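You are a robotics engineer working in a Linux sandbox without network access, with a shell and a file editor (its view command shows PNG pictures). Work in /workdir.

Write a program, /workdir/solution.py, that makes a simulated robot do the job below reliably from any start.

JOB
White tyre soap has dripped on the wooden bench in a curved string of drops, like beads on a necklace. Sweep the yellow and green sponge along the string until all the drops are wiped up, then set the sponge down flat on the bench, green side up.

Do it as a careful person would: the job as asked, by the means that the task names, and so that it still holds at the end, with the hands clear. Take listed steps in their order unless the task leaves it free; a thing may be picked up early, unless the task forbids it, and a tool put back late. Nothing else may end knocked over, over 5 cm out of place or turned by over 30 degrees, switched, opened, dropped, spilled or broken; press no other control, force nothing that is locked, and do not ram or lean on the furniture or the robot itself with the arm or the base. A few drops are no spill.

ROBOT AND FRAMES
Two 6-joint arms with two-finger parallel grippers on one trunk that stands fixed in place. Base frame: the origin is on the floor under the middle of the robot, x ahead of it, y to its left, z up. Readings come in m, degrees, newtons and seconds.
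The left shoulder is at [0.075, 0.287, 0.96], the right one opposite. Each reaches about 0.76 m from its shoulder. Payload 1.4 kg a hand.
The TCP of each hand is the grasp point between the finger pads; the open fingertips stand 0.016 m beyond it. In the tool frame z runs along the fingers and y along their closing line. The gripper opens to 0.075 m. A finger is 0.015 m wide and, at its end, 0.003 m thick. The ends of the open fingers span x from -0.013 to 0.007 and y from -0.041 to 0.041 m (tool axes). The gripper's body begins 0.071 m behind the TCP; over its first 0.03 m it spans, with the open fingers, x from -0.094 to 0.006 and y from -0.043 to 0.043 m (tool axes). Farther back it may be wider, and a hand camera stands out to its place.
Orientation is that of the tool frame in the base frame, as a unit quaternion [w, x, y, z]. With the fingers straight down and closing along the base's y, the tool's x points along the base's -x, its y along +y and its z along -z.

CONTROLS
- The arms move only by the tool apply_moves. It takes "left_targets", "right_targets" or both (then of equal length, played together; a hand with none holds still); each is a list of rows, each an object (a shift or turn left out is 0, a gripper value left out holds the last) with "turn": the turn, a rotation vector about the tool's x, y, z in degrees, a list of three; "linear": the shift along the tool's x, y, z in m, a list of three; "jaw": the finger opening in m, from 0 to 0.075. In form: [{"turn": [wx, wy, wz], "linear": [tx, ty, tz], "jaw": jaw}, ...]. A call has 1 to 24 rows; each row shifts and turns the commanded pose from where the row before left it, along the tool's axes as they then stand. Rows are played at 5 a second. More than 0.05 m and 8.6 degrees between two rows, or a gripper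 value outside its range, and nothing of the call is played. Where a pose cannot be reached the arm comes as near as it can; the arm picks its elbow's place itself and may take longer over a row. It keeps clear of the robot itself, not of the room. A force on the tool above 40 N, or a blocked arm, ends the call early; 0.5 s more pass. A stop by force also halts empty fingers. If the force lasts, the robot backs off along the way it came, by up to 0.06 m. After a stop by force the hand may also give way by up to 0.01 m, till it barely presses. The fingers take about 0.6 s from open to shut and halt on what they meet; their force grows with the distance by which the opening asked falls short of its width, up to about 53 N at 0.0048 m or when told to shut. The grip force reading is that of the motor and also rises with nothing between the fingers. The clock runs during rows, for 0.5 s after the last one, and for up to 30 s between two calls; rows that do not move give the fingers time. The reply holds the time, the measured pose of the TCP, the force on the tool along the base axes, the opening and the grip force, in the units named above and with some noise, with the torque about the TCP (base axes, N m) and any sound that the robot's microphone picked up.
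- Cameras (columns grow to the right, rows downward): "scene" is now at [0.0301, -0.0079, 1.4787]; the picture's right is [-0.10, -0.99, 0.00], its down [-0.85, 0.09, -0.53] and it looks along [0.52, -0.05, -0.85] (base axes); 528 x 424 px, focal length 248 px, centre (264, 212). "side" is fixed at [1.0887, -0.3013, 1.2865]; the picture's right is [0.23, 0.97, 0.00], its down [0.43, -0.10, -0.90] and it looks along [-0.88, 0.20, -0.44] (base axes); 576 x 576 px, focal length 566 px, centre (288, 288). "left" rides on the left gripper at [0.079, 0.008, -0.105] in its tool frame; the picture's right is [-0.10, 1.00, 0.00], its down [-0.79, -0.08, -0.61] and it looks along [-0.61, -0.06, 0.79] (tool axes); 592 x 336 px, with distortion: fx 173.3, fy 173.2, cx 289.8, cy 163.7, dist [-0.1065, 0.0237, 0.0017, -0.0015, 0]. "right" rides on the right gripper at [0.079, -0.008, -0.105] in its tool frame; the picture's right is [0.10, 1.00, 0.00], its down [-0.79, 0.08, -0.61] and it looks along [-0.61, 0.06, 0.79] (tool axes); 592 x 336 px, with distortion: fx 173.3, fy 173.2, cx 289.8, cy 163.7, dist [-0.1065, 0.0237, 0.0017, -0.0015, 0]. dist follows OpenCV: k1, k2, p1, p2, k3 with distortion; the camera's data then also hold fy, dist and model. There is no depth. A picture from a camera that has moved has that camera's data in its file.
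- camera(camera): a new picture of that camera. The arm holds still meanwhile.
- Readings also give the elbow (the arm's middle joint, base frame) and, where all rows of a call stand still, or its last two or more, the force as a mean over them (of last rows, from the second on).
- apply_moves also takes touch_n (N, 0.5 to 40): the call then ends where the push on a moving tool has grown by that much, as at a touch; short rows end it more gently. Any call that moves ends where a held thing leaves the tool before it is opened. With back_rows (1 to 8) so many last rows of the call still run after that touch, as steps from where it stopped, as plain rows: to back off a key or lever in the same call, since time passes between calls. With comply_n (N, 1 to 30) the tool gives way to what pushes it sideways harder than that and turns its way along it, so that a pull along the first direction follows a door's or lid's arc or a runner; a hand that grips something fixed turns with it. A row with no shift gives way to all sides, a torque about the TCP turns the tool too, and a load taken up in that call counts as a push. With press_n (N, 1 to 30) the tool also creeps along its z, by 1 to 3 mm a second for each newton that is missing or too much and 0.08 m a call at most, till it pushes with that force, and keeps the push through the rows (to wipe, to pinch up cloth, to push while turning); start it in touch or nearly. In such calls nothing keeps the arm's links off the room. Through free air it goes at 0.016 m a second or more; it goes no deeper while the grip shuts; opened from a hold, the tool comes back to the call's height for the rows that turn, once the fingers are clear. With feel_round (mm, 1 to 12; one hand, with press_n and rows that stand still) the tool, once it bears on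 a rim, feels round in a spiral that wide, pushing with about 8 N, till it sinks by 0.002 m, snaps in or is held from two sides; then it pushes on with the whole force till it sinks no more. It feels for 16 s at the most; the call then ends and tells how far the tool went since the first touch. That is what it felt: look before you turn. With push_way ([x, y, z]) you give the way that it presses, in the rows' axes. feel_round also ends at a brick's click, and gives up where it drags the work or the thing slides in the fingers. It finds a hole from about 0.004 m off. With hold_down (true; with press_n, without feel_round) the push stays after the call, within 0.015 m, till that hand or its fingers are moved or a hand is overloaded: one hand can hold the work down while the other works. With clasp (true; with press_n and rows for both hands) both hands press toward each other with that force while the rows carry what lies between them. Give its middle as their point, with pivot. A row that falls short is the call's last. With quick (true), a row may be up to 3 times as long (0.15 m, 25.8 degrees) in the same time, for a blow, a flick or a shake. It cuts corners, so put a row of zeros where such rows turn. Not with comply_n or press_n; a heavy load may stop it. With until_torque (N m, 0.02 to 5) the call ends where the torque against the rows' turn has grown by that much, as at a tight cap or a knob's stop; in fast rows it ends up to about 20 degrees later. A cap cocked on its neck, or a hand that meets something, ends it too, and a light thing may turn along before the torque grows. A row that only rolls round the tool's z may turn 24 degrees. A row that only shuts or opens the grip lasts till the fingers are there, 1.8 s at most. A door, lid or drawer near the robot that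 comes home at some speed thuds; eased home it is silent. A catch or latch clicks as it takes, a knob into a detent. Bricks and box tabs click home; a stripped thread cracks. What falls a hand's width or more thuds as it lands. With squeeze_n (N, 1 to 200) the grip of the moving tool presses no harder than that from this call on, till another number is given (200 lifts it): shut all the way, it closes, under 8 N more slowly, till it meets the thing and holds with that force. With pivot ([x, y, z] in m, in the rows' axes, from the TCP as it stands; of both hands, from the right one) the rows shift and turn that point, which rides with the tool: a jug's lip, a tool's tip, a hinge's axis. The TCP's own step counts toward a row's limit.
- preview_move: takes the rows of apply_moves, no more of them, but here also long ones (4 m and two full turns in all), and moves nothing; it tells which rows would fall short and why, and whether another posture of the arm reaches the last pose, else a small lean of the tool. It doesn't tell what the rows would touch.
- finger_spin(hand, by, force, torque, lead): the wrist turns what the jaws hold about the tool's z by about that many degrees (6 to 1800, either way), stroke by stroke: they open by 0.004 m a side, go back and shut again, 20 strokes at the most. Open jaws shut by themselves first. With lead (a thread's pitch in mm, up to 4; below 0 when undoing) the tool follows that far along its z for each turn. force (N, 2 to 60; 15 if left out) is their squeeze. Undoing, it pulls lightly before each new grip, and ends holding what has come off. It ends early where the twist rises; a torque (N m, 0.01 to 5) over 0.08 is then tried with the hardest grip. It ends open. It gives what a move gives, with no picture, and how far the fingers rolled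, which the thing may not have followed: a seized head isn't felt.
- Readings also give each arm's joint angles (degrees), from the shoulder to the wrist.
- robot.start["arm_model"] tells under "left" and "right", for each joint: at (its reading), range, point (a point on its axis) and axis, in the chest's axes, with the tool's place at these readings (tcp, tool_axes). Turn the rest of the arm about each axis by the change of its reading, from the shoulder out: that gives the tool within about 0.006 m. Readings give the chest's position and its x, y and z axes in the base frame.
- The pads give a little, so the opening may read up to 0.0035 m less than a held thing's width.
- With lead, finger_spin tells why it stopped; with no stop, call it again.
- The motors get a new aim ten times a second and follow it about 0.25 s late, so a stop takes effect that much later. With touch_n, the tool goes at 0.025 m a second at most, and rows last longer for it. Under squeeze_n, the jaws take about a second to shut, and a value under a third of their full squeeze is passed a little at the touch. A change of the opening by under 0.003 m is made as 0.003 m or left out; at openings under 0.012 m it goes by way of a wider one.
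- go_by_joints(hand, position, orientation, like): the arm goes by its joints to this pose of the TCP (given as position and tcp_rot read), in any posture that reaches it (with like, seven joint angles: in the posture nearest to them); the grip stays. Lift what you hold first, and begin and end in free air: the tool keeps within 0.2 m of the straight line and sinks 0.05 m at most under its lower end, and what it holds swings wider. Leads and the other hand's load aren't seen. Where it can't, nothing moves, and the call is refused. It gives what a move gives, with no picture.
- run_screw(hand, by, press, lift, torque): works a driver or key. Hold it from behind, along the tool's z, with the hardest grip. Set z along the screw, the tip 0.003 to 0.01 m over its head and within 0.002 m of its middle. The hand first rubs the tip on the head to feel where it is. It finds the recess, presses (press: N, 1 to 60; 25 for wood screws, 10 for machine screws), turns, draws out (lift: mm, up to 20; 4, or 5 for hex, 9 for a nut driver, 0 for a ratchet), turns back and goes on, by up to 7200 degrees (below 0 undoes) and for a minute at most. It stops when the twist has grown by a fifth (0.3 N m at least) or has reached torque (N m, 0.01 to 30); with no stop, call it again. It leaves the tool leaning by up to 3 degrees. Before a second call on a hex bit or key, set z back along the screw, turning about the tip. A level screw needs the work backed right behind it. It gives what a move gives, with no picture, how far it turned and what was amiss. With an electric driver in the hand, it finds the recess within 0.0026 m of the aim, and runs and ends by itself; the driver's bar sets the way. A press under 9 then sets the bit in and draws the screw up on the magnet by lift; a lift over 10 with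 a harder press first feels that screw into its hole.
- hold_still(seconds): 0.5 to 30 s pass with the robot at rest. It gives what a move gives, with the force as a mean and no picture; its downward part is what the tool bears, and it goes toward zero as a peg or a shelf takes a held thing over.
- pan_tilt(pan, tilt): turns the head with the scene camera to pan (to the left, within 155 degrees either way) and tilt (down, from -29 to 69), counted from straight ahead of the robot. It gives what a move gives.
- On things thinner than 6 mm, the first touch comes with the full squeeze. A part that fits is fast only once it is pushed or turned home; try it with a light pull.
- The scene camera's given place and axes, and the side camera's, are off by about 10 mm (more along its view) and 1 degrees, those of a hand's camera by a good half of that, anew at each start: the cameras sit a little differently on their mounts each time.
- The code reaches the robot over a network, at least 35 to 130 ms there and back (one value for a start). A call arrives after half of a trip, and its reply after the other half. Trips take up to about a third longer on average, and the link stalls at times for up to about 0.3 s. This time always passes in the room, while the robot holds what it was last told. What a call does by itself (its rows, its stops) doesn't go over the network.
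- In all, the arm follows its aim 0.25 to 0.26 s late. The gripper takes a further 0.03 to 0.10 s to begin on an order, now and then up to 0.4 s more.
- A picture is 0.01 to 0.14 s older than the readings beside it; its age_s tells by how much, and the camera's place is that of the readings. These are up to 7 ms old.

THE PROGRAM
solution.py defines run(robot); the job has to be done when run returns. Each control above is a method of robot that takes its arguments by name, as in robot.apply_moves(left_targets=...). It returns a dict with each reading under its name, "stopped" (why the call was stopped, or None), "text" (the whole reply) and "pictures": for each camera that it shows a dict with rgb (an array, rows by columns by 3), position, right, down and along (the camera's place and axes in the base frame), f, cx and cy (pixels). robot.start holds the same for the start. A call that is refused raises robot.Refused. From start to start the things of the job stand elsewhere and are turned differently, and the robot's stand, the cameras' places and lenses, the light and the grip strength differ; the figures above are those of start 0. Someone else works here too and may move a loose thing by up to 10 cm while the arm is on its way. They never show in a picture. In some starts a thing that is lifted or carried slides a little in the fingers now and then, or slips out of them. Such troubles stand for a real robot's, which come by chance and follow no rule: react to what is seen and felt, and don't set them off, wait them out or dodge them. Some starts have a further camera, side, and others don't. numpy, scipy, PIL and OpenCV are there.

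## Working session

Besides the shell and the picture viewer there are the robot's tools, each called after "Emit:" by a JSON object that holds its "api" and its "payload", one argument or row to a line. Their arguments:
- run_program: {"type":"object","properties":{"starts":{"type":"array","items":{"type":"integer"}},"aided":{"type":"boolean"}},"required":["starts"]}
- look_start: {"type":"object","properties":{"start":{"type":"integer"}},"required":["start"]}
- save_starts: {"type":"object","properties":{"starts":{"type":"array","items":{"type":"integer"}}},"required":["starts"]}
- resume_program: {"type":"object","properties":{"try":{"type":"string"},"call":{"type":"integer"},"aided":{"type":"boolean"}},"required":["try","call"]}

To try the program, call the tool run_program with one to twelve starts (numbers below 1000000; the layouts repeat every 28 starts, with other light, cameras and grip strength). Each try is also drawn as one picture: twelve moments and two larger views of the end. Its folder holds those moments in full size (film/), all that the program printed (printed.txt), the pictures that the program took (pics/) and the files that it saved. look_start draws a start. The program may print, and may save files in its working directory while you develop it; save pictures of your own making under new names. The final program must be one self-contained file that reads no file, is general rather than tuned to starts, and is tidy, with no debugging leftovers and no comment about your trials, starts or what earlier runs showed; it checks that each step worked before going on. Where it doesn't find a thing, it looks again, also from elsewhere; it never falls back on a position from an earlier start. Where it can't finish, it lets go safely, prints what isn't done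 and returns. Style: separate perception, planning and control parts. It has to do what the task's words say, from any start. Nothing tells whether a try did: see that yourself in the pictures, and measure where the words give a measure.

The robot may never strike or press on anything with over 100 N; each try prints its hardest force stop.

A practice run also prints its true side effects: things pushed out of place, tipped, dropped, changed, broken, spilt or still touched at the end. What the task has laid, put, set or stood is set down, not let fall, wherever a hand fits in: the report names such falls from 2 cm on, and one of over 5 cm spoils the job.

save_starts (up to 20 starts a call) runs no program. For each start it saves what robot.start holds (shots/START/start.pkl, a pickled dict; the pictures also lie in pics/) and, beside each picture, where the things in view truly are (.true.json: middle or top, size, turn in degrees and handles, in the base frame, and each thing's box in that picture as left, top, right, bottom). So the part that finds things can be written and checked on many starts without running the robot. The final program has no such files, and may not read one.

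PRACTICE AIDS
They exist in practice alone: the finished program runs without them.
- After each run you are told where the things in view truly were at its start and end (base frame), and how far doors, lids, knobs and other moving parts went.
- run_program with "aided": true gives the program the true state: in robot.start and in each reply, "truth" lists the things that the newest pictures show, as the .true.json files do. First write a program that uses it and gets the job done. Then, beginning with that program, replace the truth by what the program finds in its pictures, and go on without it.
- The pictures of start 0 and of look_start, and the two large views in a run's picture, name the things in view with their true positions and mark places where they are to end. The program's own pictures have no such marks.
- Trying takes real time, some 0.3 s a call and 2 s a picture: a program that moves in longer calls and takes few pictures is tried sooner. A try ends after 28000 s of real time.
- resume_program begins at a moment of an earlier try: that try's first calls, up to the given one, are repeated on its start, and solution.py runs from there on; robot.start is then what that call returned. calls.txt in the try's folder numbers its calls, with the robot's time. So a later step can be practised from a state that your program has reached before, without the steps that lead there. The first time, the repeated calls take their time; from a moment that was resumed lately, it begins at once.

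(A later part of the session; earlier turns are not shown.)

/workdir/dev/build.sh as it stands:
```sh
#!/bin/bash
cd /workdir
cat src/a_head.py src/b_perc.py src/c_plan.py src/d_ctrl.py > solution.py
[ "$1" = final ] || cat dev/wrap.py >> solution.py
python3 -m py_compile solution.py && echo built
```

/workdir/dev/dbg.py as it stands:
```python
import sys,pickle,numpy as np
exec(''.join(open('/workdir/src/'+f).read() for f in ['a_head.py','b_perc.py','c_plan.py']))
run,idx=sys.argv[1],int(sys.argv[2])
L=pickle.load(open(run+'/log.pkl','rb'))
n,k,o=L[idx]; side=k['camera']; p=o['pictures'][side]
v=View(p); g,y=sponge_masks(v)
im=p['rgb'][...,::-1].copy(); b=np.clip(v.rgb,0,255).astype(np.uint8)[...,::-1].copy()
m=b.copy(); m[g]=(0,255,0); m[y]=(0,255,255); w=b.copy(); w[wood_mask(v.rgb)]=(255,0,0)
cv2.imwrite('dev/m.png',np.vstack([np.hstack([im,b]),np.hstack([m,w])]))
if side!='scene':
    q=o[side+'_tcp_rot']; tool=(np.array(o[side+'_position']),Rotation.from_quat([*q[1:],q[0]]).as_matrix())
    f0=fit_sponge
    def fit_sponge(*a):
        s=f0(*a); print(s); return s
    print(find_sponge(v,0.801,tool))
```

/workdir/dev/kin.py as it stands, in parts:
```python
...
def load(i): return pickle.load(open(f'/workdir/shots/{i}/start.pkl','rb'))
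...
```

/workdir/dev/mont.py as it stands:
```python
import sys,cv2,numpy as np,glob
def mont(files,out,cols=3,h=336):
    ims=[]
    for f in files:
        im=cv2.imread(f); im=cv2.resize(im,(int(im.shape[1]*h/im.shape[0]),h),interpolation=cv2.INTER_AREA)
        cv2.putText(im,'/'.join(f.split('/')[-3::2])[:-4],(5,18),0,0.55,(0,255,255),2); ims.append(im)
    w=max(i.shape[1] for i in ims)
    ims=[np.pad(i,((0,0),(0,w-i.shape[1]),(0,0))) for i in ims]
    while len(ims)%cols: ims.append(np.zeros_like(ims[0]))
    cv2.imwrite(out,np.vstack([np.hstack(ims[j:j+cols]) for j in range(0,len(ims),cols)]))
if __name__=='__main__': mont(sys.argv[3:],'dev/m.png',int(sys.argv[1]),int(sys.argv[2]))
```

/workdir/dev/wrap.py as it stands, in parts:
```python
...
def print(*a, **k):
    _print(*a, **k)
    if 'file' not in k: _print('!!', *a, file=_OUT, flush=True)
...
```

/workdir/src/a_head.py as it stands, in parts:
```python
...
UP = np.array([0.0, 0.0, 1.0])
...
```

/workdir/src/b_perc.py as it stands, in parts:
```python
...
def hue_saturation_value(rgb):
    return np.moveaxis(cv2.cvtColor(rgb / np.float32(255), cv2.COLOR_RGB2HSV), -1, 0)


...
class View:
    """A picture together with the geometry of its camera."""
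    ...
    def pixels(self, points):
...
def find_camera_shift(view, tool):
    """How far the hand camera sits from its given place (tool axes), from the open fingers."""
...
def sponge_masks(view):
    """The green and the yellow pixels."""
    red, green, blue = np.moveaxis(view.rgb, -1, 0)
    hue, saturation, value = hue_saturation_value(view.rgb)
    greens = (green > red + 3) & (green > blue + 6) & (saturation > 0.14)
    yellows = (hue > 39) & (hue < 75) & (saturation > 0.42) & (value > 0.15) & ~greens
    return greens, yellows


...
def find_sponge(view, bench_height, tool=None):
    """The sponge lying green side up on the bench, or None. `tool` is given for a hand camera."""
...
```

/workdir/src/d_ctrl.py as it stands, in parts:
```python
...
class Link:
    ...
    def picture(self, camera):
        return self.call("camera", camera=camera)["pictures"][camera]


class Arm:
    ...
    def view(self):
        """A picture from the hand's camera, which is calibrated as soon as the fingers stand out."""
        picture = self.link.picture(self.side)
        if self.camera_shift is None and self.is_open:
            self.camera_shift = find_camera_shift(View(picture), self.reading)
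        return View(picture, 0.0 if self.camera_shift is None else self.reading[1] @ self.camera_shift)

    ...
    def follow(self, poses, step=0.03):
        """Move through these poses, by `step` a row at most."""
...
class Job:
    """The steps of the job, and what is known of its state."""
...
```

View /workdir/dev/m.png

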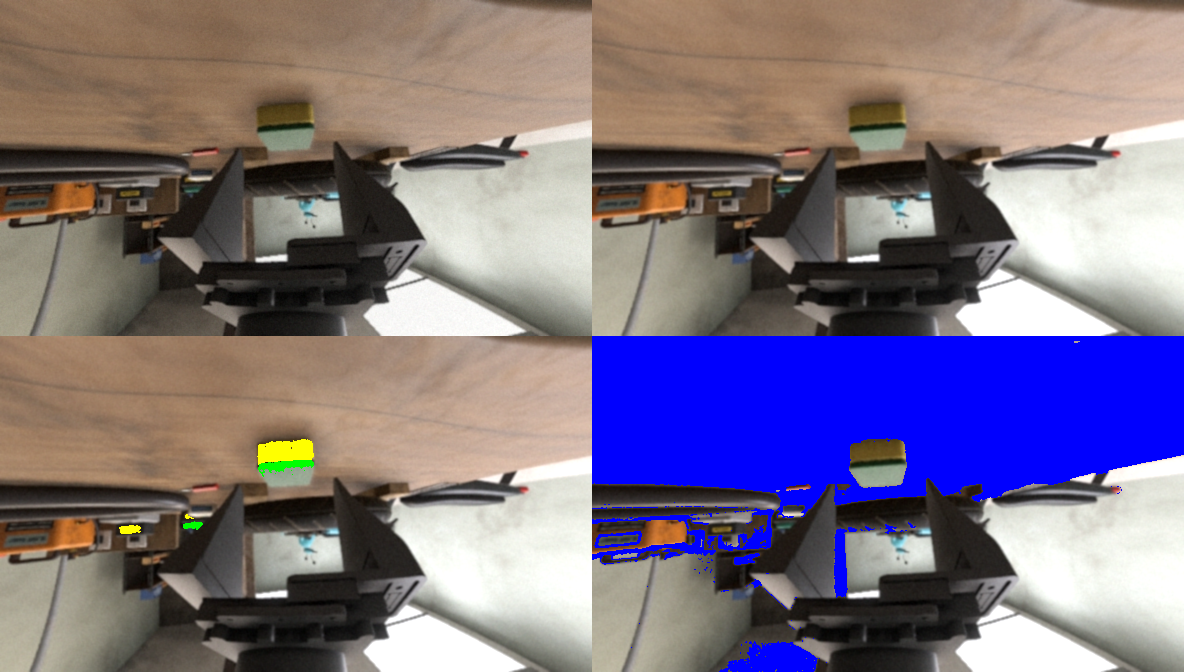

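```bash
cd /workdir && cat > dev/reg.py <<'EOF'
# regression of the hand-camera sponge fit on logged pictures: old masks vs. new masks
import sys,pickle,glob,re,numpy as np
from multiprocessing import Pool
exec(''.join(open('/workdir/src/'+f).read() for f in ['a_head.py','b_perc.py','c_plan.py']))
def job(run):
    out=[]
    L=pickle.load(open(run+'/log.pkl','rb')); R=dict(L[0][2]); shifts={}
    old={}
    for line in open(run+'/trace.txt'):
        m=re.match(r'\s+>> \[(\d+)\] find_sponge: (.*)',line)
        if m: old[int(m[1])]=m[2]
    for i,(n,k,o) in enumerate(L[1:],1):
        R.update(o)
        if n!='camera': continue
        side=k['camera']; p=o['pictures'][side]
        if side=='scene':
            if i not in old: continue
            s=find_sponge(View(p),0.8)
        else:
            q=R[side+'_tcp_rot']; tool=(np.array(R[side+'_position']),Rotation.from_quat([*q[1:],q[0]]).as_matrix())
            if shifts.get(side) is None and R[side+'_opening']>0.073: shifts[side]=find_camera_shift(View(p),tool)
            if i not in old: continue
            sh=0 if shifts[side] is None else tool[1]@shifts[side]
            s=find_sponge(View(p,sh),0.8,tool)
        out.append((run[5:],i,side,old[i],s))
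    return out
if __name__=='__main__':
    with Pool(8) as P: res=sum(P.map(job,sys.argv[1:]),[])
    n=0; mis=[]
    for run,i,side,o,s in res:
        if s is None or o=='None':
            print(run,i,side,o,s); continue
        b=np.array(re.search(r'\[(.*?)\]',o)[1].split(),float); om=float(re.search(r'mis ([\d.]+)',o)[1])
        d=1000*np.linalg.norm((b-s.base)[:2]); mis.append((side!='scene',om,1000*s.misfit,d))
        if d>2 or 1000*s.misfit>om+0.2 or (om>0.9 and side!='scene'): print(run,i,side,o,'->',s.base.round(4),round(1000*s.misfit,2),round(d,1))
    mis=np.array(mis)
    for h in (0,1): m=mis[mis[:,0]==h]; print(h,len(m),m[:,1:].mean(0).round(3),m[:,1:].max(0).round(2))
EOF
python3 - <<'EOF'
import pickle,numpy as np
exec(''.join(open('/workdir/src/'+f).read() for f in ['a_head.py','b_perc.py']))
L=pickle.load(open('/workdir/runs/010_start56/log.pkl','rb'))
v=View(L[44][2]['pictures']['left'])
for r in range(124,154,3): print(r,v.rgb[r,286].round(), hue_saturation_value(v.rgb)[:,r,286].round(2))
print('wall',v.rgb[230,500].round(), v.rgb[260,100].round(), v.rgb[230,290].round())
EOF
nproc; time python3 dev/reg.py runs/009_start* runs/010_start*
```

```text
124 [55. 51. 24.] [52.56  0.56  0.21]
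127 [18. 31. 15.] [109.35   0.53   0.12]
130 [ 99. 121.  99.] [121.56   0.18   0.47]
133 [146. 162. 142.] [106.9    0.13   0.64]
136 [148. 163. 142.] [104.43   0.13   0.64]
139 [148. 166. 144.] [109.67   0.13   0.65]
142 [153. 169. 149.] [107.11   0.12   0.66]
145 [157. 169. 151.] [99.9   0.11  0.66]
148 [163. 171. 154.] [87.65  0.1   0.67]
151 [152. 139. 123.] [34.07  0.19  0.6 ]
wall [240. 241. 233.] [136. 131. 116.] [182. 184. 178.]
2
009_start15 43 left Sponge([0.6083 0.3759 0.8064] yaw 2.2 tilt [  3.9 -10.9] mis 1.21) -> [0.6073 0.3761 0.8073] 1.19 1.0
009_start3 48 left Sponge([0.5314 0.2929 0.8149] yaw -0.8 tilt [-3.7 -2.5] mis 1.18) -> [0.5322 0.2928 0.8137] 1.2 0.8
009_start5 48 right Sponge([ 0.5382 -0.2144  0.8133] yaw 9.8 tilt [ 0.1 -6.9] mis 1.28) -> [ 0.5385 -0.214   0.8124] 1.31 0.4
010_start46 64 left Sponge([0.5908 0.3368 0.8097] yaw 3.8 tilt [-3.2 -4.4] mis 1.31) -> [0.5913 0.3368 0.8089] 1.33 0.5
010_start47 44 right Sponge([ 0.5351 -0.196   0.8178] yaw 11.9 tilt [ 1.4 -5.2] mis 0.99) -> [ 0.5352 -0.1959  0.8176] 1.0 0.1
010_start52 66 left Sponge([0.545  0.3253 0.799 ] yaw 0.4 tilt [ 2.  -9.8] mis 1.14) -> [0.545  0.3253 0.799 ] 1.13 0.0
010_start56 44 left None None
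0 60 [1.927 1.926 0.035] [4.3  4.3  0.07]
1 127 [0.469 0.47  0.107] [1.31 1.33 0.97]
real	0m7.423s
user	0m13.390s
sys	0m1.108s
```

```bash
cd /workdir && python3 - <<'EOF'
p='src/b_perc.py'; s=open(p).read()
s=s.replace('''    """The green and the yellow pixels."""
    red, green, blue = np.moveaxis(view.rgb, -1, 0)
    hue, saturation, value = hue_saturation_value(view.rgb)
    greens = (green > red + 3) & (green > blue + 6) & (saturation > 0.14)
''','''    """The green and the yellow pixels. Green takes in its paler sheen at a shallow angle."""
    red, green, blue = np.moveaxis(view.rgb, -1, 0)
    hue, saturation, value = hue_saturation_value(view.rgb)
    greenish = (green > red + 3) & (green > blue + 6) & (saturation > 0.07)
    greens = ndimage.binary_propagation(greenish & (saturation > 0.14), mask=greenish)
''')
open(p,'w').write(s)
EOF
python3 dev/reg.py runs/009_start* runs/010_start*; python3 dev/dbg.py runs/010_start52 66 2>/dev/null; cp dev/m.png dev/m1.png; python3 dev/dbg.py runs/009_start5 48 2>/dev/null; python3 dev/mont.py 1 672 dev/m1.png dev/m.png
```

```text
009_start10 66 left Sponge([0.5362 0.3483 0.8042] yaw 4.7 tilt [-2.1 -6.4] mis 0.61) -> [0.5326 0.3486 0.802 ] 0.34 3.6
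009_start15 43 left Sponge([0.6083 0.3759 0.8064] yaw 2.2 tilt [  3.9 -10.9] mis 1.21) -> [0.5959 0.377  0.8018] 0.39 12.4
009_start16 65 left Sponge([0.537  0.3506 0.8062] yaw 5.1 tilt [-1.2 -2.7] mis 0.82) -> [0.5344 0.3508 0.8054] 0.41 2.6
009_start3 48 left Sponge([0.5314 0.2929 0.8149] yaw -0.8 tilt [-3.7 -2.5] mis 1.18) -> [0.5261 0.2931 0.812 ] 0.5 5.3
009_start5 48 right Sponge([ 0.5382 -0.2144  0.8133] yaw 9.8 tilt [ 0.1 -6.9] mis 1.28) -> [ 0.5294 -0.2164  0.8075] 0.25 9.0
009_start9 68 left Sponge([0.5503 0.3072 0.806 ] yaw -1.1 tilt [-0.1 -5.5] mis 0.67) -> [0.5457 0.3077 0.8036] 0.31 4.6
010_start46 64 left Sponge([0.5908 0.3368 0.8097] yaw 3.8 tilt [-3.2 -4.4] mis 1.31) -> [0.584  0.3369 0.8078] 0.41 6.8
010_start47 44 right Sponge([ 0.5351 -0.196   0.8178] yaw 11.9 tilt [ 1.4 -5.2] mis 0.99) -> [ 0.5294 -0.1964  0.8107] 0.43 5.7
010_start52 66 left Sponge([0.545  0.3253 0.799 ] yaw 0.4 tilt [ 2.  -9.8] mis 1.14) -> [0.5373 0.3265 0.7967] 0.43 7.8
010_start56 44 left None Sponge(base=array([0.50298224, 0.403583  , 0.79472848]), yaw=np.float64(0.20803073747645517), tilt=array([[ 0.99440739,  0.00191172, -0.1055949 ],
       [ 0.00191172,  0.99934652,  0.03609549],
       [ 0.1055949 , -0.03609549,  0.99375391]]), misfit=np.float64(0.0003928024724968818))
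0 60 [1.927 1.928 0.039] [4.3  4.3  0.26]
1 127 [0.469 0.418 0.613] [ 1.31  0.78 12.44]
```

View /workdir/dev/m.png

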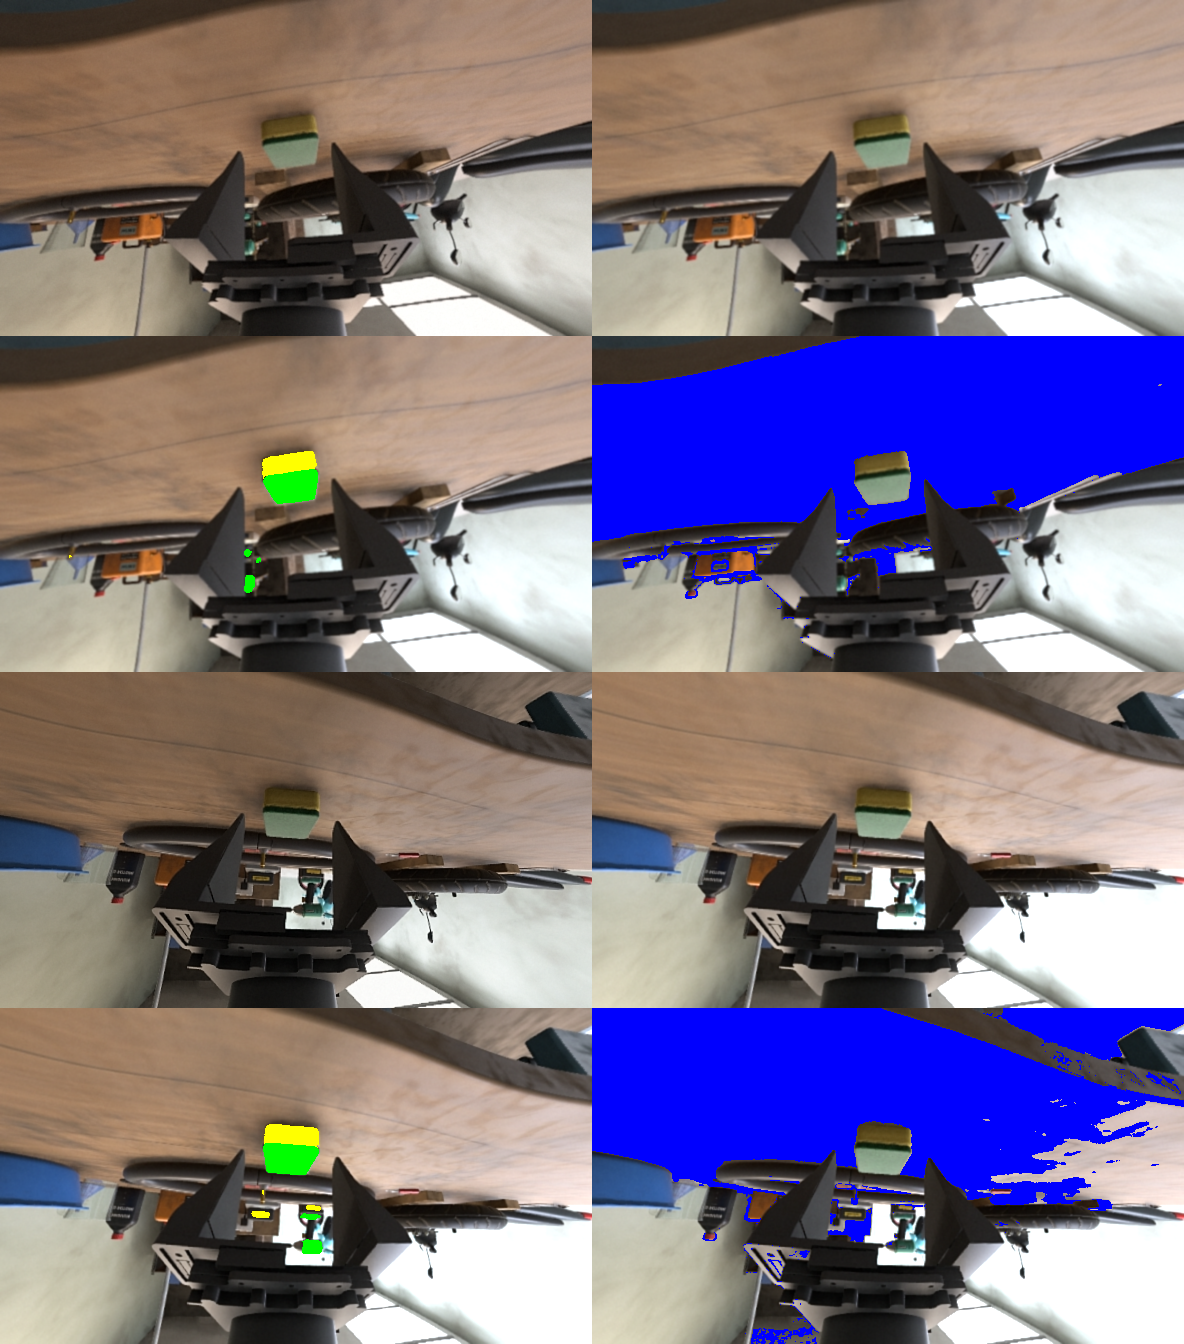

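```bash
cd /workdir && python3 - <<'EOF'
import glob,re,numpy as np
for run in sorted(glob.glob('runs/009*')+glob.glob('runs/010*')):
    T=open(run+'/trace.txt').read().splitlines()
    sp=[np.array(re.search(r'\[([^\]]*)\] yaw',l)[1].split(),float) for l in T if 'find_sponge: Sponge' in l]
    yw=[float(re.search(r'yaw (\S+)',l)[1]) for l in T if 'find_sponge: Sponge' in l]
    stops=[l.split('g=')[1][:60] for l in T if l.startswith('[') and len(l.split('g=')[1].strip())>6]
    g=[float(l.split('g=')[1].split()[0]) for l in T if l.startswith('[') and 'op=0.03' in l]
    holds=[re.search(r'Hold\((.*?)\)',l)[1] for l in T if 'grasp: ' in l]
    print(run[5:], (1000*(sp[1]-sp[0])).round(), round(yw[1]-yw[0],1), (1000*(sp[2]-sp[1])).round(), 'g',min(g),max(g), len(stops), holds[1::2])
EOF
cat runs/009_start3/trace.txt | cut -c1-220 | sed -n 8,50p
```

```text
009_start10 [-9. 16. 14.] 0.9 [ 7. -2.  2.] g 5.7 7.8 0 ['right yaw 69 pitch 15 lean 0', 'left yaw -49 pitch 30 lean 0']
009_start11 [-13.   9.  12.] -2.5 [ 3.  0. -2.] g 5.9 7.9 0 ['left yaw -44 pitch 20 lean 0']
009_start12 [20. 15. 13.] -1.4 [ 3.  1. -3.] g 5.5 7.2 0 ['left yaw -115 pitch 20 lean 0']
009_start13 [10. 14.  2.] -0.5 [2. 1. 3.] g 5.9 7.6 0 ['right yaw 58 pitch 15 lean 0', 'left yaw -16 pitch 20 lean 0']
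009_start14 [-10.   0.  25.] 1.1 [ 6. -3. -1.] g 5.7 7.0 0 ['left yaw -29 pitch 30 lean 0']
009_start15 [-16.  11.   4.] 5.6 [-0. -1. -2.] g 6.6 8.5 1 ['left yaw -56 pitch 35 lean 0']
009_start16 [ 9. -3.  9.] -3.1 [ 2. -2. -1.] g 5.9 8.1 0 ['right yaw 30 pitch 15 lean 0', 'left yaw -41 pitch 25 lean 0']
009_start3 [-2. -3. 17.] -3.2 [ 1. -2. -1.] g 6.3 8.2 9 ['left yaw -68 pitch 30 lean 0']
009_start4 [-20.   5.   4.] 2.0 [ 1. -4. -3.] g 6.2 7.9 0 ['left yaw -55 pitch 35 lean 0']
009_start5 [  3. -21.   9.] -0.6 [ 2. -4. -1.] g 6.0 8.0 0 ['right yaw 75 pitch 35 lean 0']
009_start6 [  3. -21.   6.] 4.0 [ 1. -3.  1.] g 6.2 8.3 0 ['right yaw 69 pitch 15 lean 0', 'left yaw -43 pitch 20 lean 0']
009_start9 [-15.  15.  15.] 6.6 [ 3.  2. -1.] g 6.3 8.4 0 ['right yaw -57 pitch 20 lean 0', 'left yaw -47 pitch 30 lean 0']
010_start45 [18.  9.  7.] 1.3 [ 3.  0. -1.] g 6.4 8.0 0 ['left yaw -33 pitch 20 lean 0']
010_start46 [ 3. 15.  7.] -0.9 [-0.  1.  1.] g 5.6 7.6 0 ['right yaw 82 pitch 15 lean 0', 'left yaw -44 pitch 30 lean 0']
010_start47 [ 2. -3.  8.] -2.5 [ 1.  2. -1.] g 7.6 8.8 0 ['right yaw 69 pitch 40 lean 0']
010_start48 [5. 6. 6.] -4.2 [ 3.  4. -0.] g 6.2 7.4 0 ['right yaw -14 pitch 35 lean 0']
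010_start49 [-2.  3. 11.] 1.1 [ 4. -4. -1.] g 6.5 8.4 2 ['right yaw 82 pitch 35 lean 0', 'left yaw -45 pitch 30 lean 0']
010_start50 [ 3.  2. 10.] 0.3 [ 3. -2. -2.] g 6.4 7.8 0 ['left yaw -121 pitch 35 lean 0']
010_start51 [-12. -16.  12.] -1.5 [ 2. -3.  1.] g 5.7 7.3 0 ['left yaw -19 pitch 25 lean 0']
010_start52 [-9.  8.  9.] 2.8 [ 3. -1. -2.] g 6.3 8.1 0 ['right yaw 60 pitch 15 lean 0', 'left yaw -45 pitch 35 lean 0']
010_start53 [-10.  -7.  12.] -1.7 [ 0. -1. -1.] g 6.1 8.4 2 ['right yaw 14 pitch 15 lean 0', 'left yaw -47 pitch 30 lean 0']
010_start54 [ 1. 19. 13.] -2.8 [2. 5. 0.] g 5.7 7.7 0 ['right yaw -78 pitch 15 lean 5', 'left yaw -44 pitch 30 lean 0']
010_start55 [-27.  -6.   9.] 2.7 [ 2. -1.  0.] g 4.9 7.9 0 ['right yaw -58 pitch 15 lean 0', 'left yaw -40 pitch 20 lean 0']
010_start56 [ 0. 15.  3.] 0.6 [ 4.  0. -2.] g 6.9 8.5 0 ['left yaw -61 pitch 40 lean 0', 'left yaw 11 pitch 20 lean 0']
[6] l n=23 t=13.1 p=[ 0.4013 -0.1039  0.9109] d=[0. 3. 3.] dr=[ 0.   0.  -0.1] F=[-7.2, 6.9, -1.8] op=0.075 g=0.1 
  >> [7] find_sponge: Sponge([ 0.4285 -0.15    0.8175] yaw -68.1 tilt [0.2 4.4] mis 0.26)
  >> [7] grasp: Hold(left yaw -68 pitch 30 lean 0)
[8] l n=5 t=14.9 p=[ 0.4239 -0.1363  0.8833] d=[-1.  4.  3.] dr=[-0.2  0.4  0.4] F=[-7.3, 9.4, -1.4] op=0.075 g=0.0 
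  >> [9] find_sponge: Sponge([ 0.4298 -0.152   0.8166] yaw -68.4 tilt [0.  4.4] mis 0.32)
[10] l n=7 t=17.0 p=[ 0.427  -0.143   0.8493] d=[ 2. -1. 10.] dr=[-0.9 -0.3  0.3] F=[-0.3, 1.0, 1.6] op=0.075 g=0.0 
[11] l n=3 t=18.2 p=[ 0.4268 -0.1435  0.84  ] d=[ 2. -1.  8.] dr=[-0.8 -0.1  0.4] F=[1.8, -1.3, 1.4] op=0.075 g=0.1 
  >> [12] lies_in_place: True
[13] l n=3 t=19.9 p=[ 0.428  -0.1444  0.8406] d=[ 3. -2.  9.] dr=[-0.9 -0.5  0.2] F=[-1.3, 1.0, 2.1] op=0.0363 g=8.2 
[15] l n=13 t=21.5 p=[ 0.4265 -0.1376  0.8515] d=[-76. -53. -12.] dr=[  5.2   1.2 -67.6] F=[-7.1, 7.5, -1.6] op=0.0361 g=6.3 stopped in row 3 (left hand): the held thing left the tool; the comman
[16] l n=12 t=24.5 p=[ 0.4995 -0.0875  0.8665] d=[-3. -3.  3.] dr=[-0.1  0.1 -0.9] F=[1.8, -2.5, 0.5] op=0.0361 g=6.6 
[17] l n=24 t=29.9 p=[0.5014 0.0432 0.8389] d=[ 12. -24.  18.] dr=[-4.2 -3.7 -0.9] F=[3.7, -5.1, 2.6] op=0.0361 g=6.8 
[18] l n=10 t=32.5 p=[0.5289 0.1648 0.8367] d=[ 14. -22.  16.] dr=[-3.3 -3.7 -1.4] F=[3.3, -3.7, 2.4] op=0.0363 g=7.1 
[19] l n=24 t=37.9 p=[ 0.5115 -0.0395  0.8392] d=[ 6. 11. 19.] dr=[ 1.6 -1.6  0.8] F=[-6.8, 8.6, 3.5] op=0.0363 g=7.2 
[20] l n=7 t=40.4 p=[ 0.5161 -0.083   0.8432] d=[12. 13. 23.] dr=[ 1.7 -2.9  1.2] F=[1.2, -0.4, 0.7] op=0.0361 g=7.1 stopped in row 7 (left hand): the held thing left the tool; the comman
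[21] l n=6 t=42.2 p=[ 0.5149 -0.0876  0.8404] d=[11.  9. 20.] dr=[ 0.3 -2.   1.2] F=[-6.3, 9.2, 2.3] op=0.0363 g=6.9 
[22] l n=24 t=45.4 p=[ 0.5071 -0.0656  0.8457] d=[  32. -169.   25.] dr=[-7.2 -5.9  0.3] F=[0.8, -0.7, 0.9] op=0.0361 g=7.0 stopped in row 12 (left hand): the held thing left the tool; the comma
[23] l n=24 t=50.8 p=[0.4978 0.1342 0.836 ] d=[  9. -17.  15.] dr=[-2.7 -2.  -1.7] F=[4.6, -5.3, 3.0] op=0.0363 g=7.0 
[24] l n=3 t=52.0 p=[0.4987 0.1729 0.8364] d=[ 11. -14.  16.] dr=[-2.1 -2.2 -1.5] F=[3.1, -3.9, 2.6] op=0.0363 g=7.1 
[25] l n=24 t=53.8 p=[0.5005 0.1609 0.8401] d=[  8. 220.  19.] dr=[ 1.2 -2.7  0.6] F=[0.0, 0.2, 0.8] op=0.0361 g=6.4 stopped in row 5 (left hand): the held thing left the tool; the comman
[26] l n=24 t=59.3 p=[ 0.4985 -0.0545  0.8386] d=[ 6. 12. 18.] dr=[ 1.6 -1.2  1.1] F=[-5.4, 9.0, 3.8] op=0.0363 g=7.7 
[27] l n=6 t=61.0 p=[ 0.5006 -0.0865  0.8395] d=[ 8. 12. 19.] dr=[ 1.2 -1.6  1.2] F=[-4.3, 7.1, 3.1] op=0.0363 g=7.3 
[28] l n=24 t=65.2 p=[ 0.5062 -0.0415  0.8443] d=[  21. -121.   24.] dr=[-7.  -4.7 -0.8] F=[0.2, -0.7, 1.1] op=0.0361 g=7.1 stopped in row 16 (left hand): the held thing left the tool; the comma
[29] l n=24 t=70.6 p=[0.518  0.1739 0.8365] d=[ 11. -13.  16.] dr=[-2.1 -2.6 -1.1] F=[3.0, -3.9, 3.7] op=0.0363 g=6.7 
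[30] l n=24 t=76.0 p=[ 0.5267 -0.0212  0.8371] d=[ 5. 23. 16.] dr=[ 3.3 -0.7  1.4] F=[-6.0, 8.9, 4.8] op=0.0363 g=8.2 
[31] l n=7 t=78.0 p=[ 0.5266 -0.0688  0.8394] d=[13. 19. 19.] dr=[ 2.2 -2.3  1.7] F=[-6.5, 9.4, 3.0] op=0.0363 g=7.6 
[32] l n=24 t=82.5 p=[0.5086 0.002  0.8436] d=[   3. -102.   23.] dr=[-5.1 -4.7 -0.3] F=[-0.6, -0.2, 0.6] op=0.0361 g=6.7 stopped in row 18 (left hand): the held thing left the tool; the comma
[33] l n=18 t=86.7 p=[0.5282 0.1728 0.8362] d=[ 11. -14.  16.] dr=[-2.3 -2.7 -1.1] F=[4.7, -4.5, 3.2] op=0.0363 g=7.2 
[34] l n=24 t=88.7 p=[0.5216 0.1588 0.8418] d=[ 14. 210.  21.] dr=[ 2.2 -4.3  2.1] F=[0.6, 0.3, 1.3] op=0.0361 g=7.1 stopped in row 5 (left hand): the held thing left the tool; the comman
[35] l n=24 t=94.0 p=[ 0.5106 -0.0478  0.8386] d=[ 2. 11. 18.] dr=[ 1.2 -1.1  0.5] F=[-6.4, 8.1, 3.9] op=0.0363 g=7.5 
[36] l n=7 t=96.0 p=[ 0.511  -0.0849  0.8398] d=[ 7.  9. 19.] dr=[ 0.6 -1.6  0.6] F=[-9.1, 12.6, 3.6] op=0.0363 g=7.0 
[37] l n=24 t=99.6 p=[ 0.5119 -0.0561  0.8448] d=[  22. -148.   24.] dr=[-7.  -4.5 -1.1] F=[-0.7, -0.2, -1.1] op=0.0361 g=6.9 stopped in row 13 (left hand): the held thing left the tool; the comma
[38] l n=24 t=105.0 p=[0.5163 0.1227 0.8361] d=[  7. -17.  15.] dr=[-2.4 -2.  -1.3] F=[3.1, -4.4, 2.2] op=0.0363 g=7.0 
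[39] l n=4 t=106.4 p=[0.5187 0.1741 0.8364] d=[ 10. -13.  16.] dr=[-1.8 -2.3 -1.1] F=[4.4, -4.0, 1.0] op=0.0363 g=6.8 
  >> [39] resting_place: (Hold(left yaw -1 pitch 30 lean 0), [0.5239 0.295  0.8163])
[40] l n=10 t=107.8 p=[0.5031 0.189  0.8465] d=[ -10. -106.  -17.] dr=[0.9 3.1 1.4] F=[0.6, -0.8, 0.4] op=0.0361 g=6.7 stopped in row 2 (left hand): the held thing left the tool; the comman
[41] l n=9 t=110.2 p=[0.5122 0.2951 0.8585] d=[-1. -0. -5.] dr=[0.2 0.9 0.3] F=[4.3, 0.2, -1.6] op=0.0361 g=6.7 
  >> [42] film: 0 cells
[43] l n=6 t=112.2 p=[0.516  0.2951 0.8408] d=[ 3. -0.  9.] dr=[ 0.2 -1.   0.3] F=[-1.2, -0.2, 2.9] op=0.0361 g=6.5 
[44] l n=3 t=113.7 p=[0.5153 0.2951 0.8383] d=[ 2. -0.  7.] dr=[ 0.3 -0.8  0.4] F=[-1.0, -0.3, 2.5] op=0.075 g=0.1 
[45] l n=1 t=114.5 p=[0.5153 0.2951 0.8383] d=[ 2. -0.  7.] dr=[ 0.3 -0.8  0.4] F=[-1.8, -0.6, 2.9] op=0.075 g=0.0 
[46] l n=6 t=116.3 p=[0.4432 0.2952 0.842 ] d=[-0. -1. -2.] dr=[0.3 0.8 0.4] F=[5.7, -0.8, -1.2] op=0.075 g=0.0 
[47] l n=3 t=117.7 p=[0.4414 0.2956 0.8829] d=[-2. -0. -6.] dr=[0.3 0.8 0.4] F=[-1.5, -0.5, -2.9] op=0.075 g=0.1 
```

View /workdir/runs/009_start3/film.png

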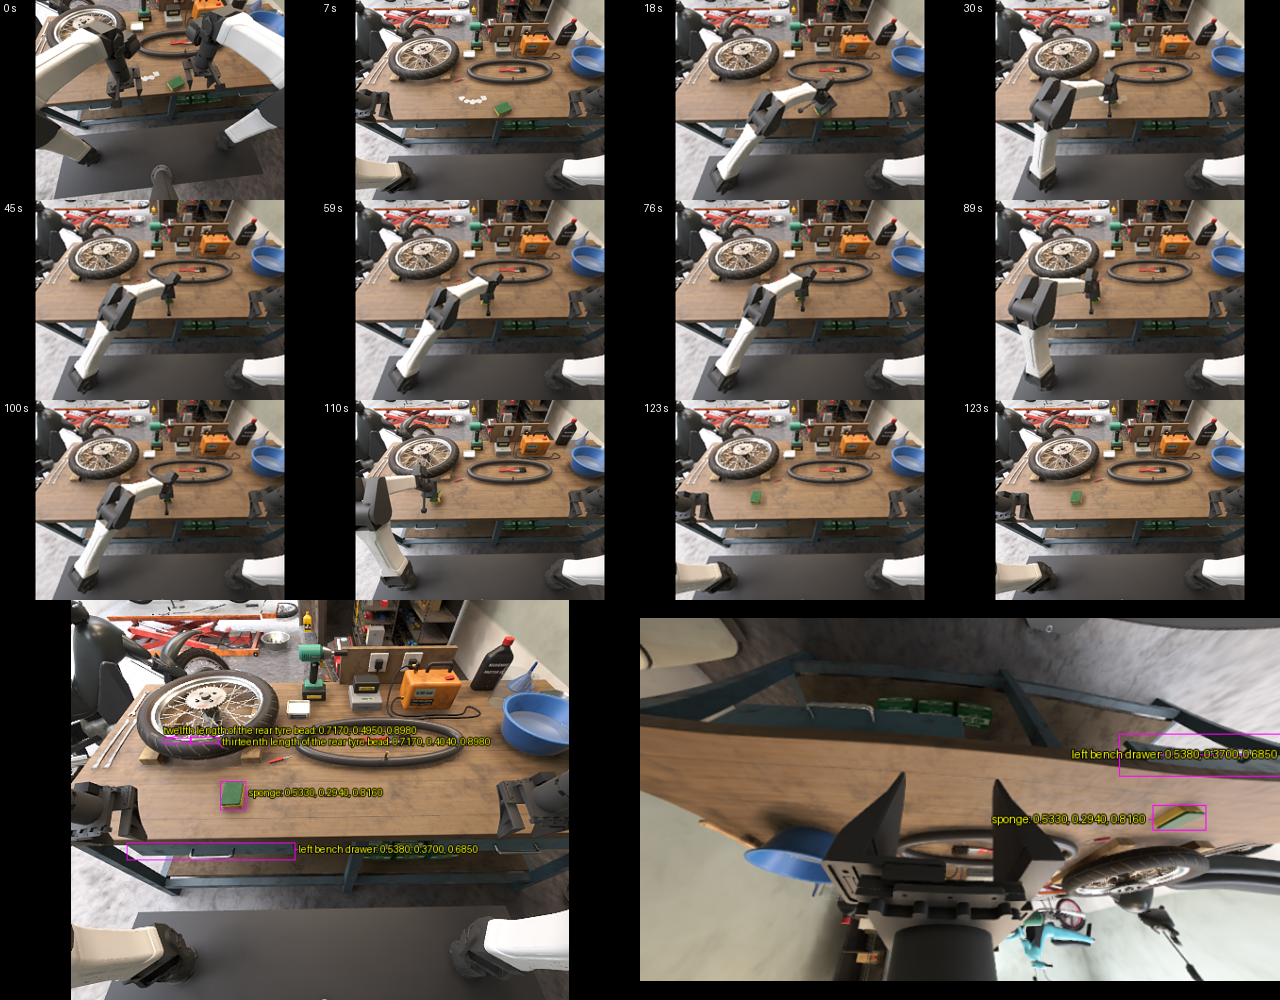

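```bash
cd /workdir && ls runs/009_start3/film runs/009_start3/pics; python3 - <<'EOF'
import pickle
L=pickle.load(open('/workdir/runs/009_start3/log.pkl','rb'))
print(L[22][2]['text']); print(L[15][2]['text']); print(list(L[22][2]['pictures']))
EOF
grep -h "stopped" runs/010_start49/trace.txt runs/010_start53/trace.txt runs/009_start15/trace.txt | cut -c1-200
```

```text
runs/009_start3/film:
00_0s.png
01_7s.png
02_18s.png
03_30s.png
04_45s.png
05_59s.png
06_76s.png
07_89s.png
08_100s.png
09_110s.png
10_123s.png
11_123s.png

runs/009_start3/pics:
000_left.json
000_left.png
000_right.json
000_right.png
000_scene.json
000_scene.png
000_side.json
000_side.png
005_scene.json
005_scene.png
006_left.json
006_left.png
009_left.json
009_left.png
011_left.json
011_left.png
015_left.json
015_left.png
017_left.json
017_left.png
059_scene.json
059_scene.png
066_left.json
066_left.png
071_scene.json
071_scene.png
clock: 45.4
left_position: [0.5071, -0.0656, 0.8457]
left_tcp_rot: [0.343, -0.029, 0.937, -0.058]
left_ft_force: [0.8, -0.7, 0.9]
left_torque: [0.0, 0.0, 0.04]
left_opening: 0.0361
left_grip_force: 7.0
left_joint angles: [42.9, 50.5, 0.0, 68.8, 25.6, 112.0, 39.4]
left_elbow: [0.2241, 0.148, 1.128]
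right_position: [0.2808, -0.4398, 1.0004]
right_tcp_rot: [0.125, -0.002, 0.992, -0.001]
right_ft_force: [-0.3, 0.0, -0.2]
right_torque: [0.04, -0.02, 0.0]
right_opening: 0.075
right_grip_force: 0.2
right_joint angles: [-32.1, -5.5, 0.0, 104.2, 68.9, 82.5, -31.4]
right_elbow: [0.0559, -0.297, 1.223]
left joints allow a turn about the tool's z of: [160.0, -80.0]
chest position: [-0.0001, 0.0001, 0.9599]
chest axes: [[1.0, 0.0, 0.0], [0.0, 1.0, 0.0], [0.0, 0.0, 1.0]]
head pan, tilt: [0.0, 55.0]
stopped in row 12 (left hand): the held thing left the tool; the commanded pose is now the measured one
clock: 21.5
left_position: [0.4265, -0.1376, 0.8515]
left_tcp_rot: [0.237, 0.537, 0.8, -0.122]
left_ft_force: [-7.1, 7.5, -1.6]
left_torque: [-0.01, -0.07, 0.02]
left_opening: 0.0361
left_grip_force: 6.3
left_joint angles: [49.6, 54.7, 0.0, 56.4, 38.5, 84.1, -16.6]
left_elbow: [0.213, 0.121, 1.113]
right_position: [0.2807, -0.44, 1.0004]
right_tcp_rot: [0.125, -0.001, 0.992, -0.001]
right_ft_force: [0.5, 0.4, 0.1]
right_torque: [0.03, 0.01, 0.02]
right_opening: 0.075
right_grip_force: 0.1
right_joint angles: [-32.1, -5.4, 0.0, 104.2, 69.0, 82.5, -31.4]
right_elbow: [0.0559, -0.297, 1.223]
left joints allow a turn about the tool's z of: [100.0, -140.0]
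chest position: [-0.0001, 0.0001, 0.9599]
chest axes: [[1.0, 0.0, 0.0], [0.0, 1.0, 0.0], [0.0, 0.0, 1.0]]
head pan, tilt: [0.0, 55.0]
stopped in row 3 (left hand): the held thing left the tool; the commanded pose is now the measured one
[]
[17] r n=23 t=20.6 p=[ 0.5879 -0.1388  0.8537] d=[114. -71.  -2.] dr=[ -5.2  -0.6 121.6] F=[-9.3, -0.7, -0.4] op=0.036 g=6.6 stopped in row 4 (right hand): the held thing left the tool; the comma
[39] l n=3 t=52.5 p=[ 0.49   -0.0734  0.8292] d=[ 3. -5.  8.] dr=[-1.2 -0.5  0.1] F=[-0.6, 0.4, 1.4] op=0.0357 g=7.5 stopped in row 2 (left hand): the held thing left the tool; the comman
[15] r n=3 t=18.9 p=[ 0.4666 -0.2277  0.838 ] d=[1. 2. 7.] dr=[ 0.4 -0.6  0.2] F=[0.4, -0.3, 1.3] op=0.0358 g=6.9 stopped in row 2 (right hand): the held thing left the tool; the comma
[39] l n=3 t=51.4 p=[ 0.4538 -0.1367  0.8358] d=[ 6. -1.  7.] dr=[-1.2 -0.1  0.6] F=[0.2, 0.4, 0.3] op=0.0362 g=7.3 stopped in row 3 (left hand): the held thing left the tool; the comman
[14] l n=3 t=19.3 p=[ 0.4775 -0.0243  0.8269] d=[ 4. -4. 10.] dr=[-1.1 -1.2 -0.2] F=[-1.4, -0.4, 1.5] op=0.036 g=7.1 stopped in row 2 (left hand): the held thing left the tool; the comman
```

```bash
cd /workdir && cat dev/exp.sh dev/x1.py; cat runs/009_start3/calls.txt | cut -c1-120 | sed -n 1,45p
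```

```text
#!/bin/bash
# builds an experiment: library + wrapper + the given file
cd /workdir
dev/build.sh >/dev/null
python3 - "$2" >> solution.py <<'P'
import sys,pickle
s=pickle.load(open((sys.argv[1] or 'runs/007_start10')+'/log.pkl','rb'))[0][2]
print('\n_MODEL =',repr(s['arm_model']))
print('_START =',repr({k:v for k,v in s.items() if k not in('pictures','arm_model','text')}))
P
cat $1 >> solution.py
python3 -m py_compile solution.py && echo built

def _run(robot):
    st = dict(_START); st.update(robot.start); st['arm_model'] = _MODEL; robot.start = st
    job = Job(robot); arm = job.arms['right']; arm.camera_shift = np.array([-0.0003,-0.0015,0.0013])
    arm.follow([arm.aim])
    p0, R = arm.aim
    def look(tag):
        _p(tag); find_sponge(arm.view(), 0.815, arm.reading); job.link.picture('side') if 'side' in _START.get('cams', ['side']) else None
    look('opened')
    arm.follow([(p0 + 0.04*UP, R)], 0.01); look('up')
    arm.follow([(p0 - 0.012*UP, R)], 0.01); look('down deep')
    arm.follow([(p0 + 0.04*UP, R)], 0.01); look('up')
    arm.follow([(p0 - 0.008*UP, R)], 0.01); arm.set_jaw(0.05); arm.set_jaw(0.075); look('squeezed')
    arm.follow([(p0 + 0.04*UP, R)], 0.01); look('up')
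    h = R[:,0]*[1,1,0]; h/=np.linalg.norm(h)
    arm.follow([(p0 - 0.008*UP, R), (p0 - 0.008*UP + 0.06*h, R)], 0.01); look('slid')
    arm.follow([(p0 + 0.04*UP+0.06*h, R)], 0.01); look('up')
1 3.4 s apply_moves
2 6.2 s apply_moves
3 7.4 s pan_tilt
4 7.5 s camera
5 7.8 s camera
6 13.1 s apply_moves
7 13.1 s camera
8 14.9 s apply_moves
9 15.0 s camera
10 17.0 s apply_moves
11 18.2 s apply_moves
12 18.3 s camera
13 19.9 s apply_moves
14 20.1 s camera
15 21.5 s apply_moves
16 24.5 s apply_moves
17 29.9 s apply_moves
18 32.5 s apply_moves
19 37.9 s apply_moves
20 40.4 s apply_moves
21 42.2 s apply_moves
22 45.4 s apply_moves
23 50.8 s apply_moves
24 52.0 s apply_moves
25 53.8 s apply_moves
26 59.3 s apply_moves
27 61.0 s apply_moves
28 65.2 s apply_moves
29 70.6 s apply_moves
30 76.0 s apply_moves
31 78.0 s apply_moves
32 82.5 s apply_moves
33 86.7 s apply_moves
34 88.7 s apply_moves
35 94.0 s apply_moves
36 96.0 s apply_moves
37 99.6 s apply_moves
38 105.0 s apply_moves
39 106.4 s apply_moves
40 107.8 s apply_moves
41 110.2 s apply_moves
42 110.3 s camera
43 112.2 s apply_moves
44 113.7 s apply_moves
45 114.5 s apply_moves
```

```bash
cd /workdir && cat > dev/x2.py <<'EOF'

def _run(robot):
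    st = dict(_START); st.update(robot.start); st['arm_model'] = _MODEL; robot.start = st
    job = Job(robot); arm = job.arms['left']
    def look():
        job.link.picture('left'); job.link.picture('side')
    look()
    p0, R = arm.aim
    p0 = p0 - 0.022*UP
    arm.follow([(p0, R)], 0.01); look()
    for d in (0.04, 0.08, 0.12, 0.16, 0.08, 0.0):
        arm.follow([(p0 + [0, d, 0], R)], 0.014); look()
EOF
dev/exp.sh dev/x2.py runs/009_start3
```

```text
built
```

Emit:
{"api": "resume_program", "payload": {
  "try": "009_start3",
  "call": 22
}}

```text
start 3: the program ran to its end; ended at 58 s after 24 calls; force stops 0; side effects: sponge is still touched; picture: runs/011_start3/film.png
truly, at the start (base frame, m): sponge middle [0.436, -0.143, 0.816]; new inner tube valve middle [0.674, -0.24, 0.836], turned -90.0 degrees
truly, at the end (base frame, m): sponge middle [0.545, -0.029, 0.817]; new inner tube valve middle [0.674, -0.24, 0.836], turned -90.0 degrees; red valve tool middle [0.71, 0.149, 0.806], turned -70.0 degrees; new inner tube middle [0.794, -0.24, 0.819]; soap brush middle [0.81, -0.27, 0.808], turned -90.0 degrees; fifteenth length of the rear tyre bead middle [0.816, 0.256, 0.898], turned to -0.0 degrees (shut 0.0, open 85.0); fourteenth length of the rear tyre bead middle [0.752, 0.321, 0.898], turned to -0.0 degrees (shut 0.0, open 85.0); left bench drawer middle [0.538, 0.37, 0.685], slid to 0.0 (shut 0.0, open 0.33)
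truly, parts that move: left bench drawer slides from 0 (shut) to 330 (open) mm: 0 at the start, 0 to 0 on the way, 0 at the end; thirteenth length of the rear tyre bead turns from 0 (shut) to 85 (open) degrees: -0 at the start, -0 to -0 on the way, -0 at the end; twelfth length of the rear tyre bead turns from 0 (shut) to 85 (open) degrees: -0 at the start, -0 to -0 on the way, -0 at the end; fourteenth length of the rear tyre bead turns from 0 (shut) to 85 (open) degrees: -0 at the start, -0 to -0 on the way, -0 at the end; fifteenth length of the rear tyre bead turns from 0 (shut) to 85 (open) degrees: -0 at the start, -0 to -0 on the way, -0 at the end; sixteenth length of the rear tyre bead turns from 0 (shut) to 85 (open) degrees: -0 at the start, -0 to -0 on the way, -0 at the end
```

```bash
cd /workdir && cut -c1-200 runs/011_start3/trace.txt; python3 - <<'EOF'
import pickle,numpy as np,cv2
L=pickle.load(open('/workdir/runs/011_start3/log.pkl','rb'))
H=[o['pictures']['left']['rgb'] for n,k,o in L if n=='camera' and k['camera']=='left']
S=[o['pictures']['side']['rgb'] for n,k,o in L if n=='camera' and k['camera']=='side']
top=[cv2.resize(h[40:260,160:420],(390,330)) for h in H]
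bot=[cv2.resize(s[200:400,260:496],(390,330),interpolation=cv2.INTER_CUBIC) for s in S]
rows=[np.hstack(top[:4]),np.hstack(bot[:4]),np.hstack(top[4:8]),np.hstack(bot[4:8])]
cv2.imwrite('/workdir/dev/m.png',np.vstack(rows)[...,::-1])
EOF
```

```text
[3] l n=3 t=46.9 p=[ 0.5089 -0.0675  0.8417] d=[ 2. -2. 18.] dr=[-0.7 -0.9 -0.1] F=[1.2, -2.0, 5.1] op=0.0363 g=7.2 
[6] l n=3 t=48.7 p=[ 0.5125 -0.0532  0.8458] d=[  5. -28.  22.] dr=[-5.3 -2.9 -1.6] F=[-1.3, -0.6, -0.2] op=0.0361 g=7.1 stopped in row 3 (left hand): the held thing left the tool; the comman
[7] l n=3 t=49.9 p=[ 0.5134 -0.0444  0.841 ] d=[  6. -19.  17.] dr=[-3.3 -2.5 -0.7] F=[3.8, -7.6, 3.4] op=0.0361 g=6.5 
[10] l n=3 t=51.4 p=[ 0.5158 -0.0025  0.8408] d=[  9. -17.  17.] dr=[-3.1 -2.6 -0.4] F=[4.6, -7.7, 1.5] op=0.0361 g=6.7 
[13] l n=3 t=52.8 p=[0.5166 0.0394 0.8399] d=[  9. -15.  16.] dr=[-2.7 -2.6 -0.4] F=[4.7, -5.9, 2.2] op=0.0361 g=7.4 
[16] l n=3 t=54.2 p=[0.5166 0.0823 0.8394] d=[  9. -12.  16.] dr=[-2.2 -2.3 -0.5] F=[3.6, -4.7, 1.2] op=0.0361 g=7.5 
[19] l n=6 t=56.2 p=[0.5179 0.033  0.8389] d=[11. 19. 15.] dr=[ 2.4 -2.   2. ] F=[-4.4, 6.3, 3.3] op=0.0363 g=7.7 
[22] l n=6 t=58.1 p=[ 0.5201 -0.0454  0.8398] d=[13. 20. 16.] dr=[ 2.4 -2.3  2.3] F=[-1.4, 6.6, 3.2] op=0.0363 g=7.0 
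```

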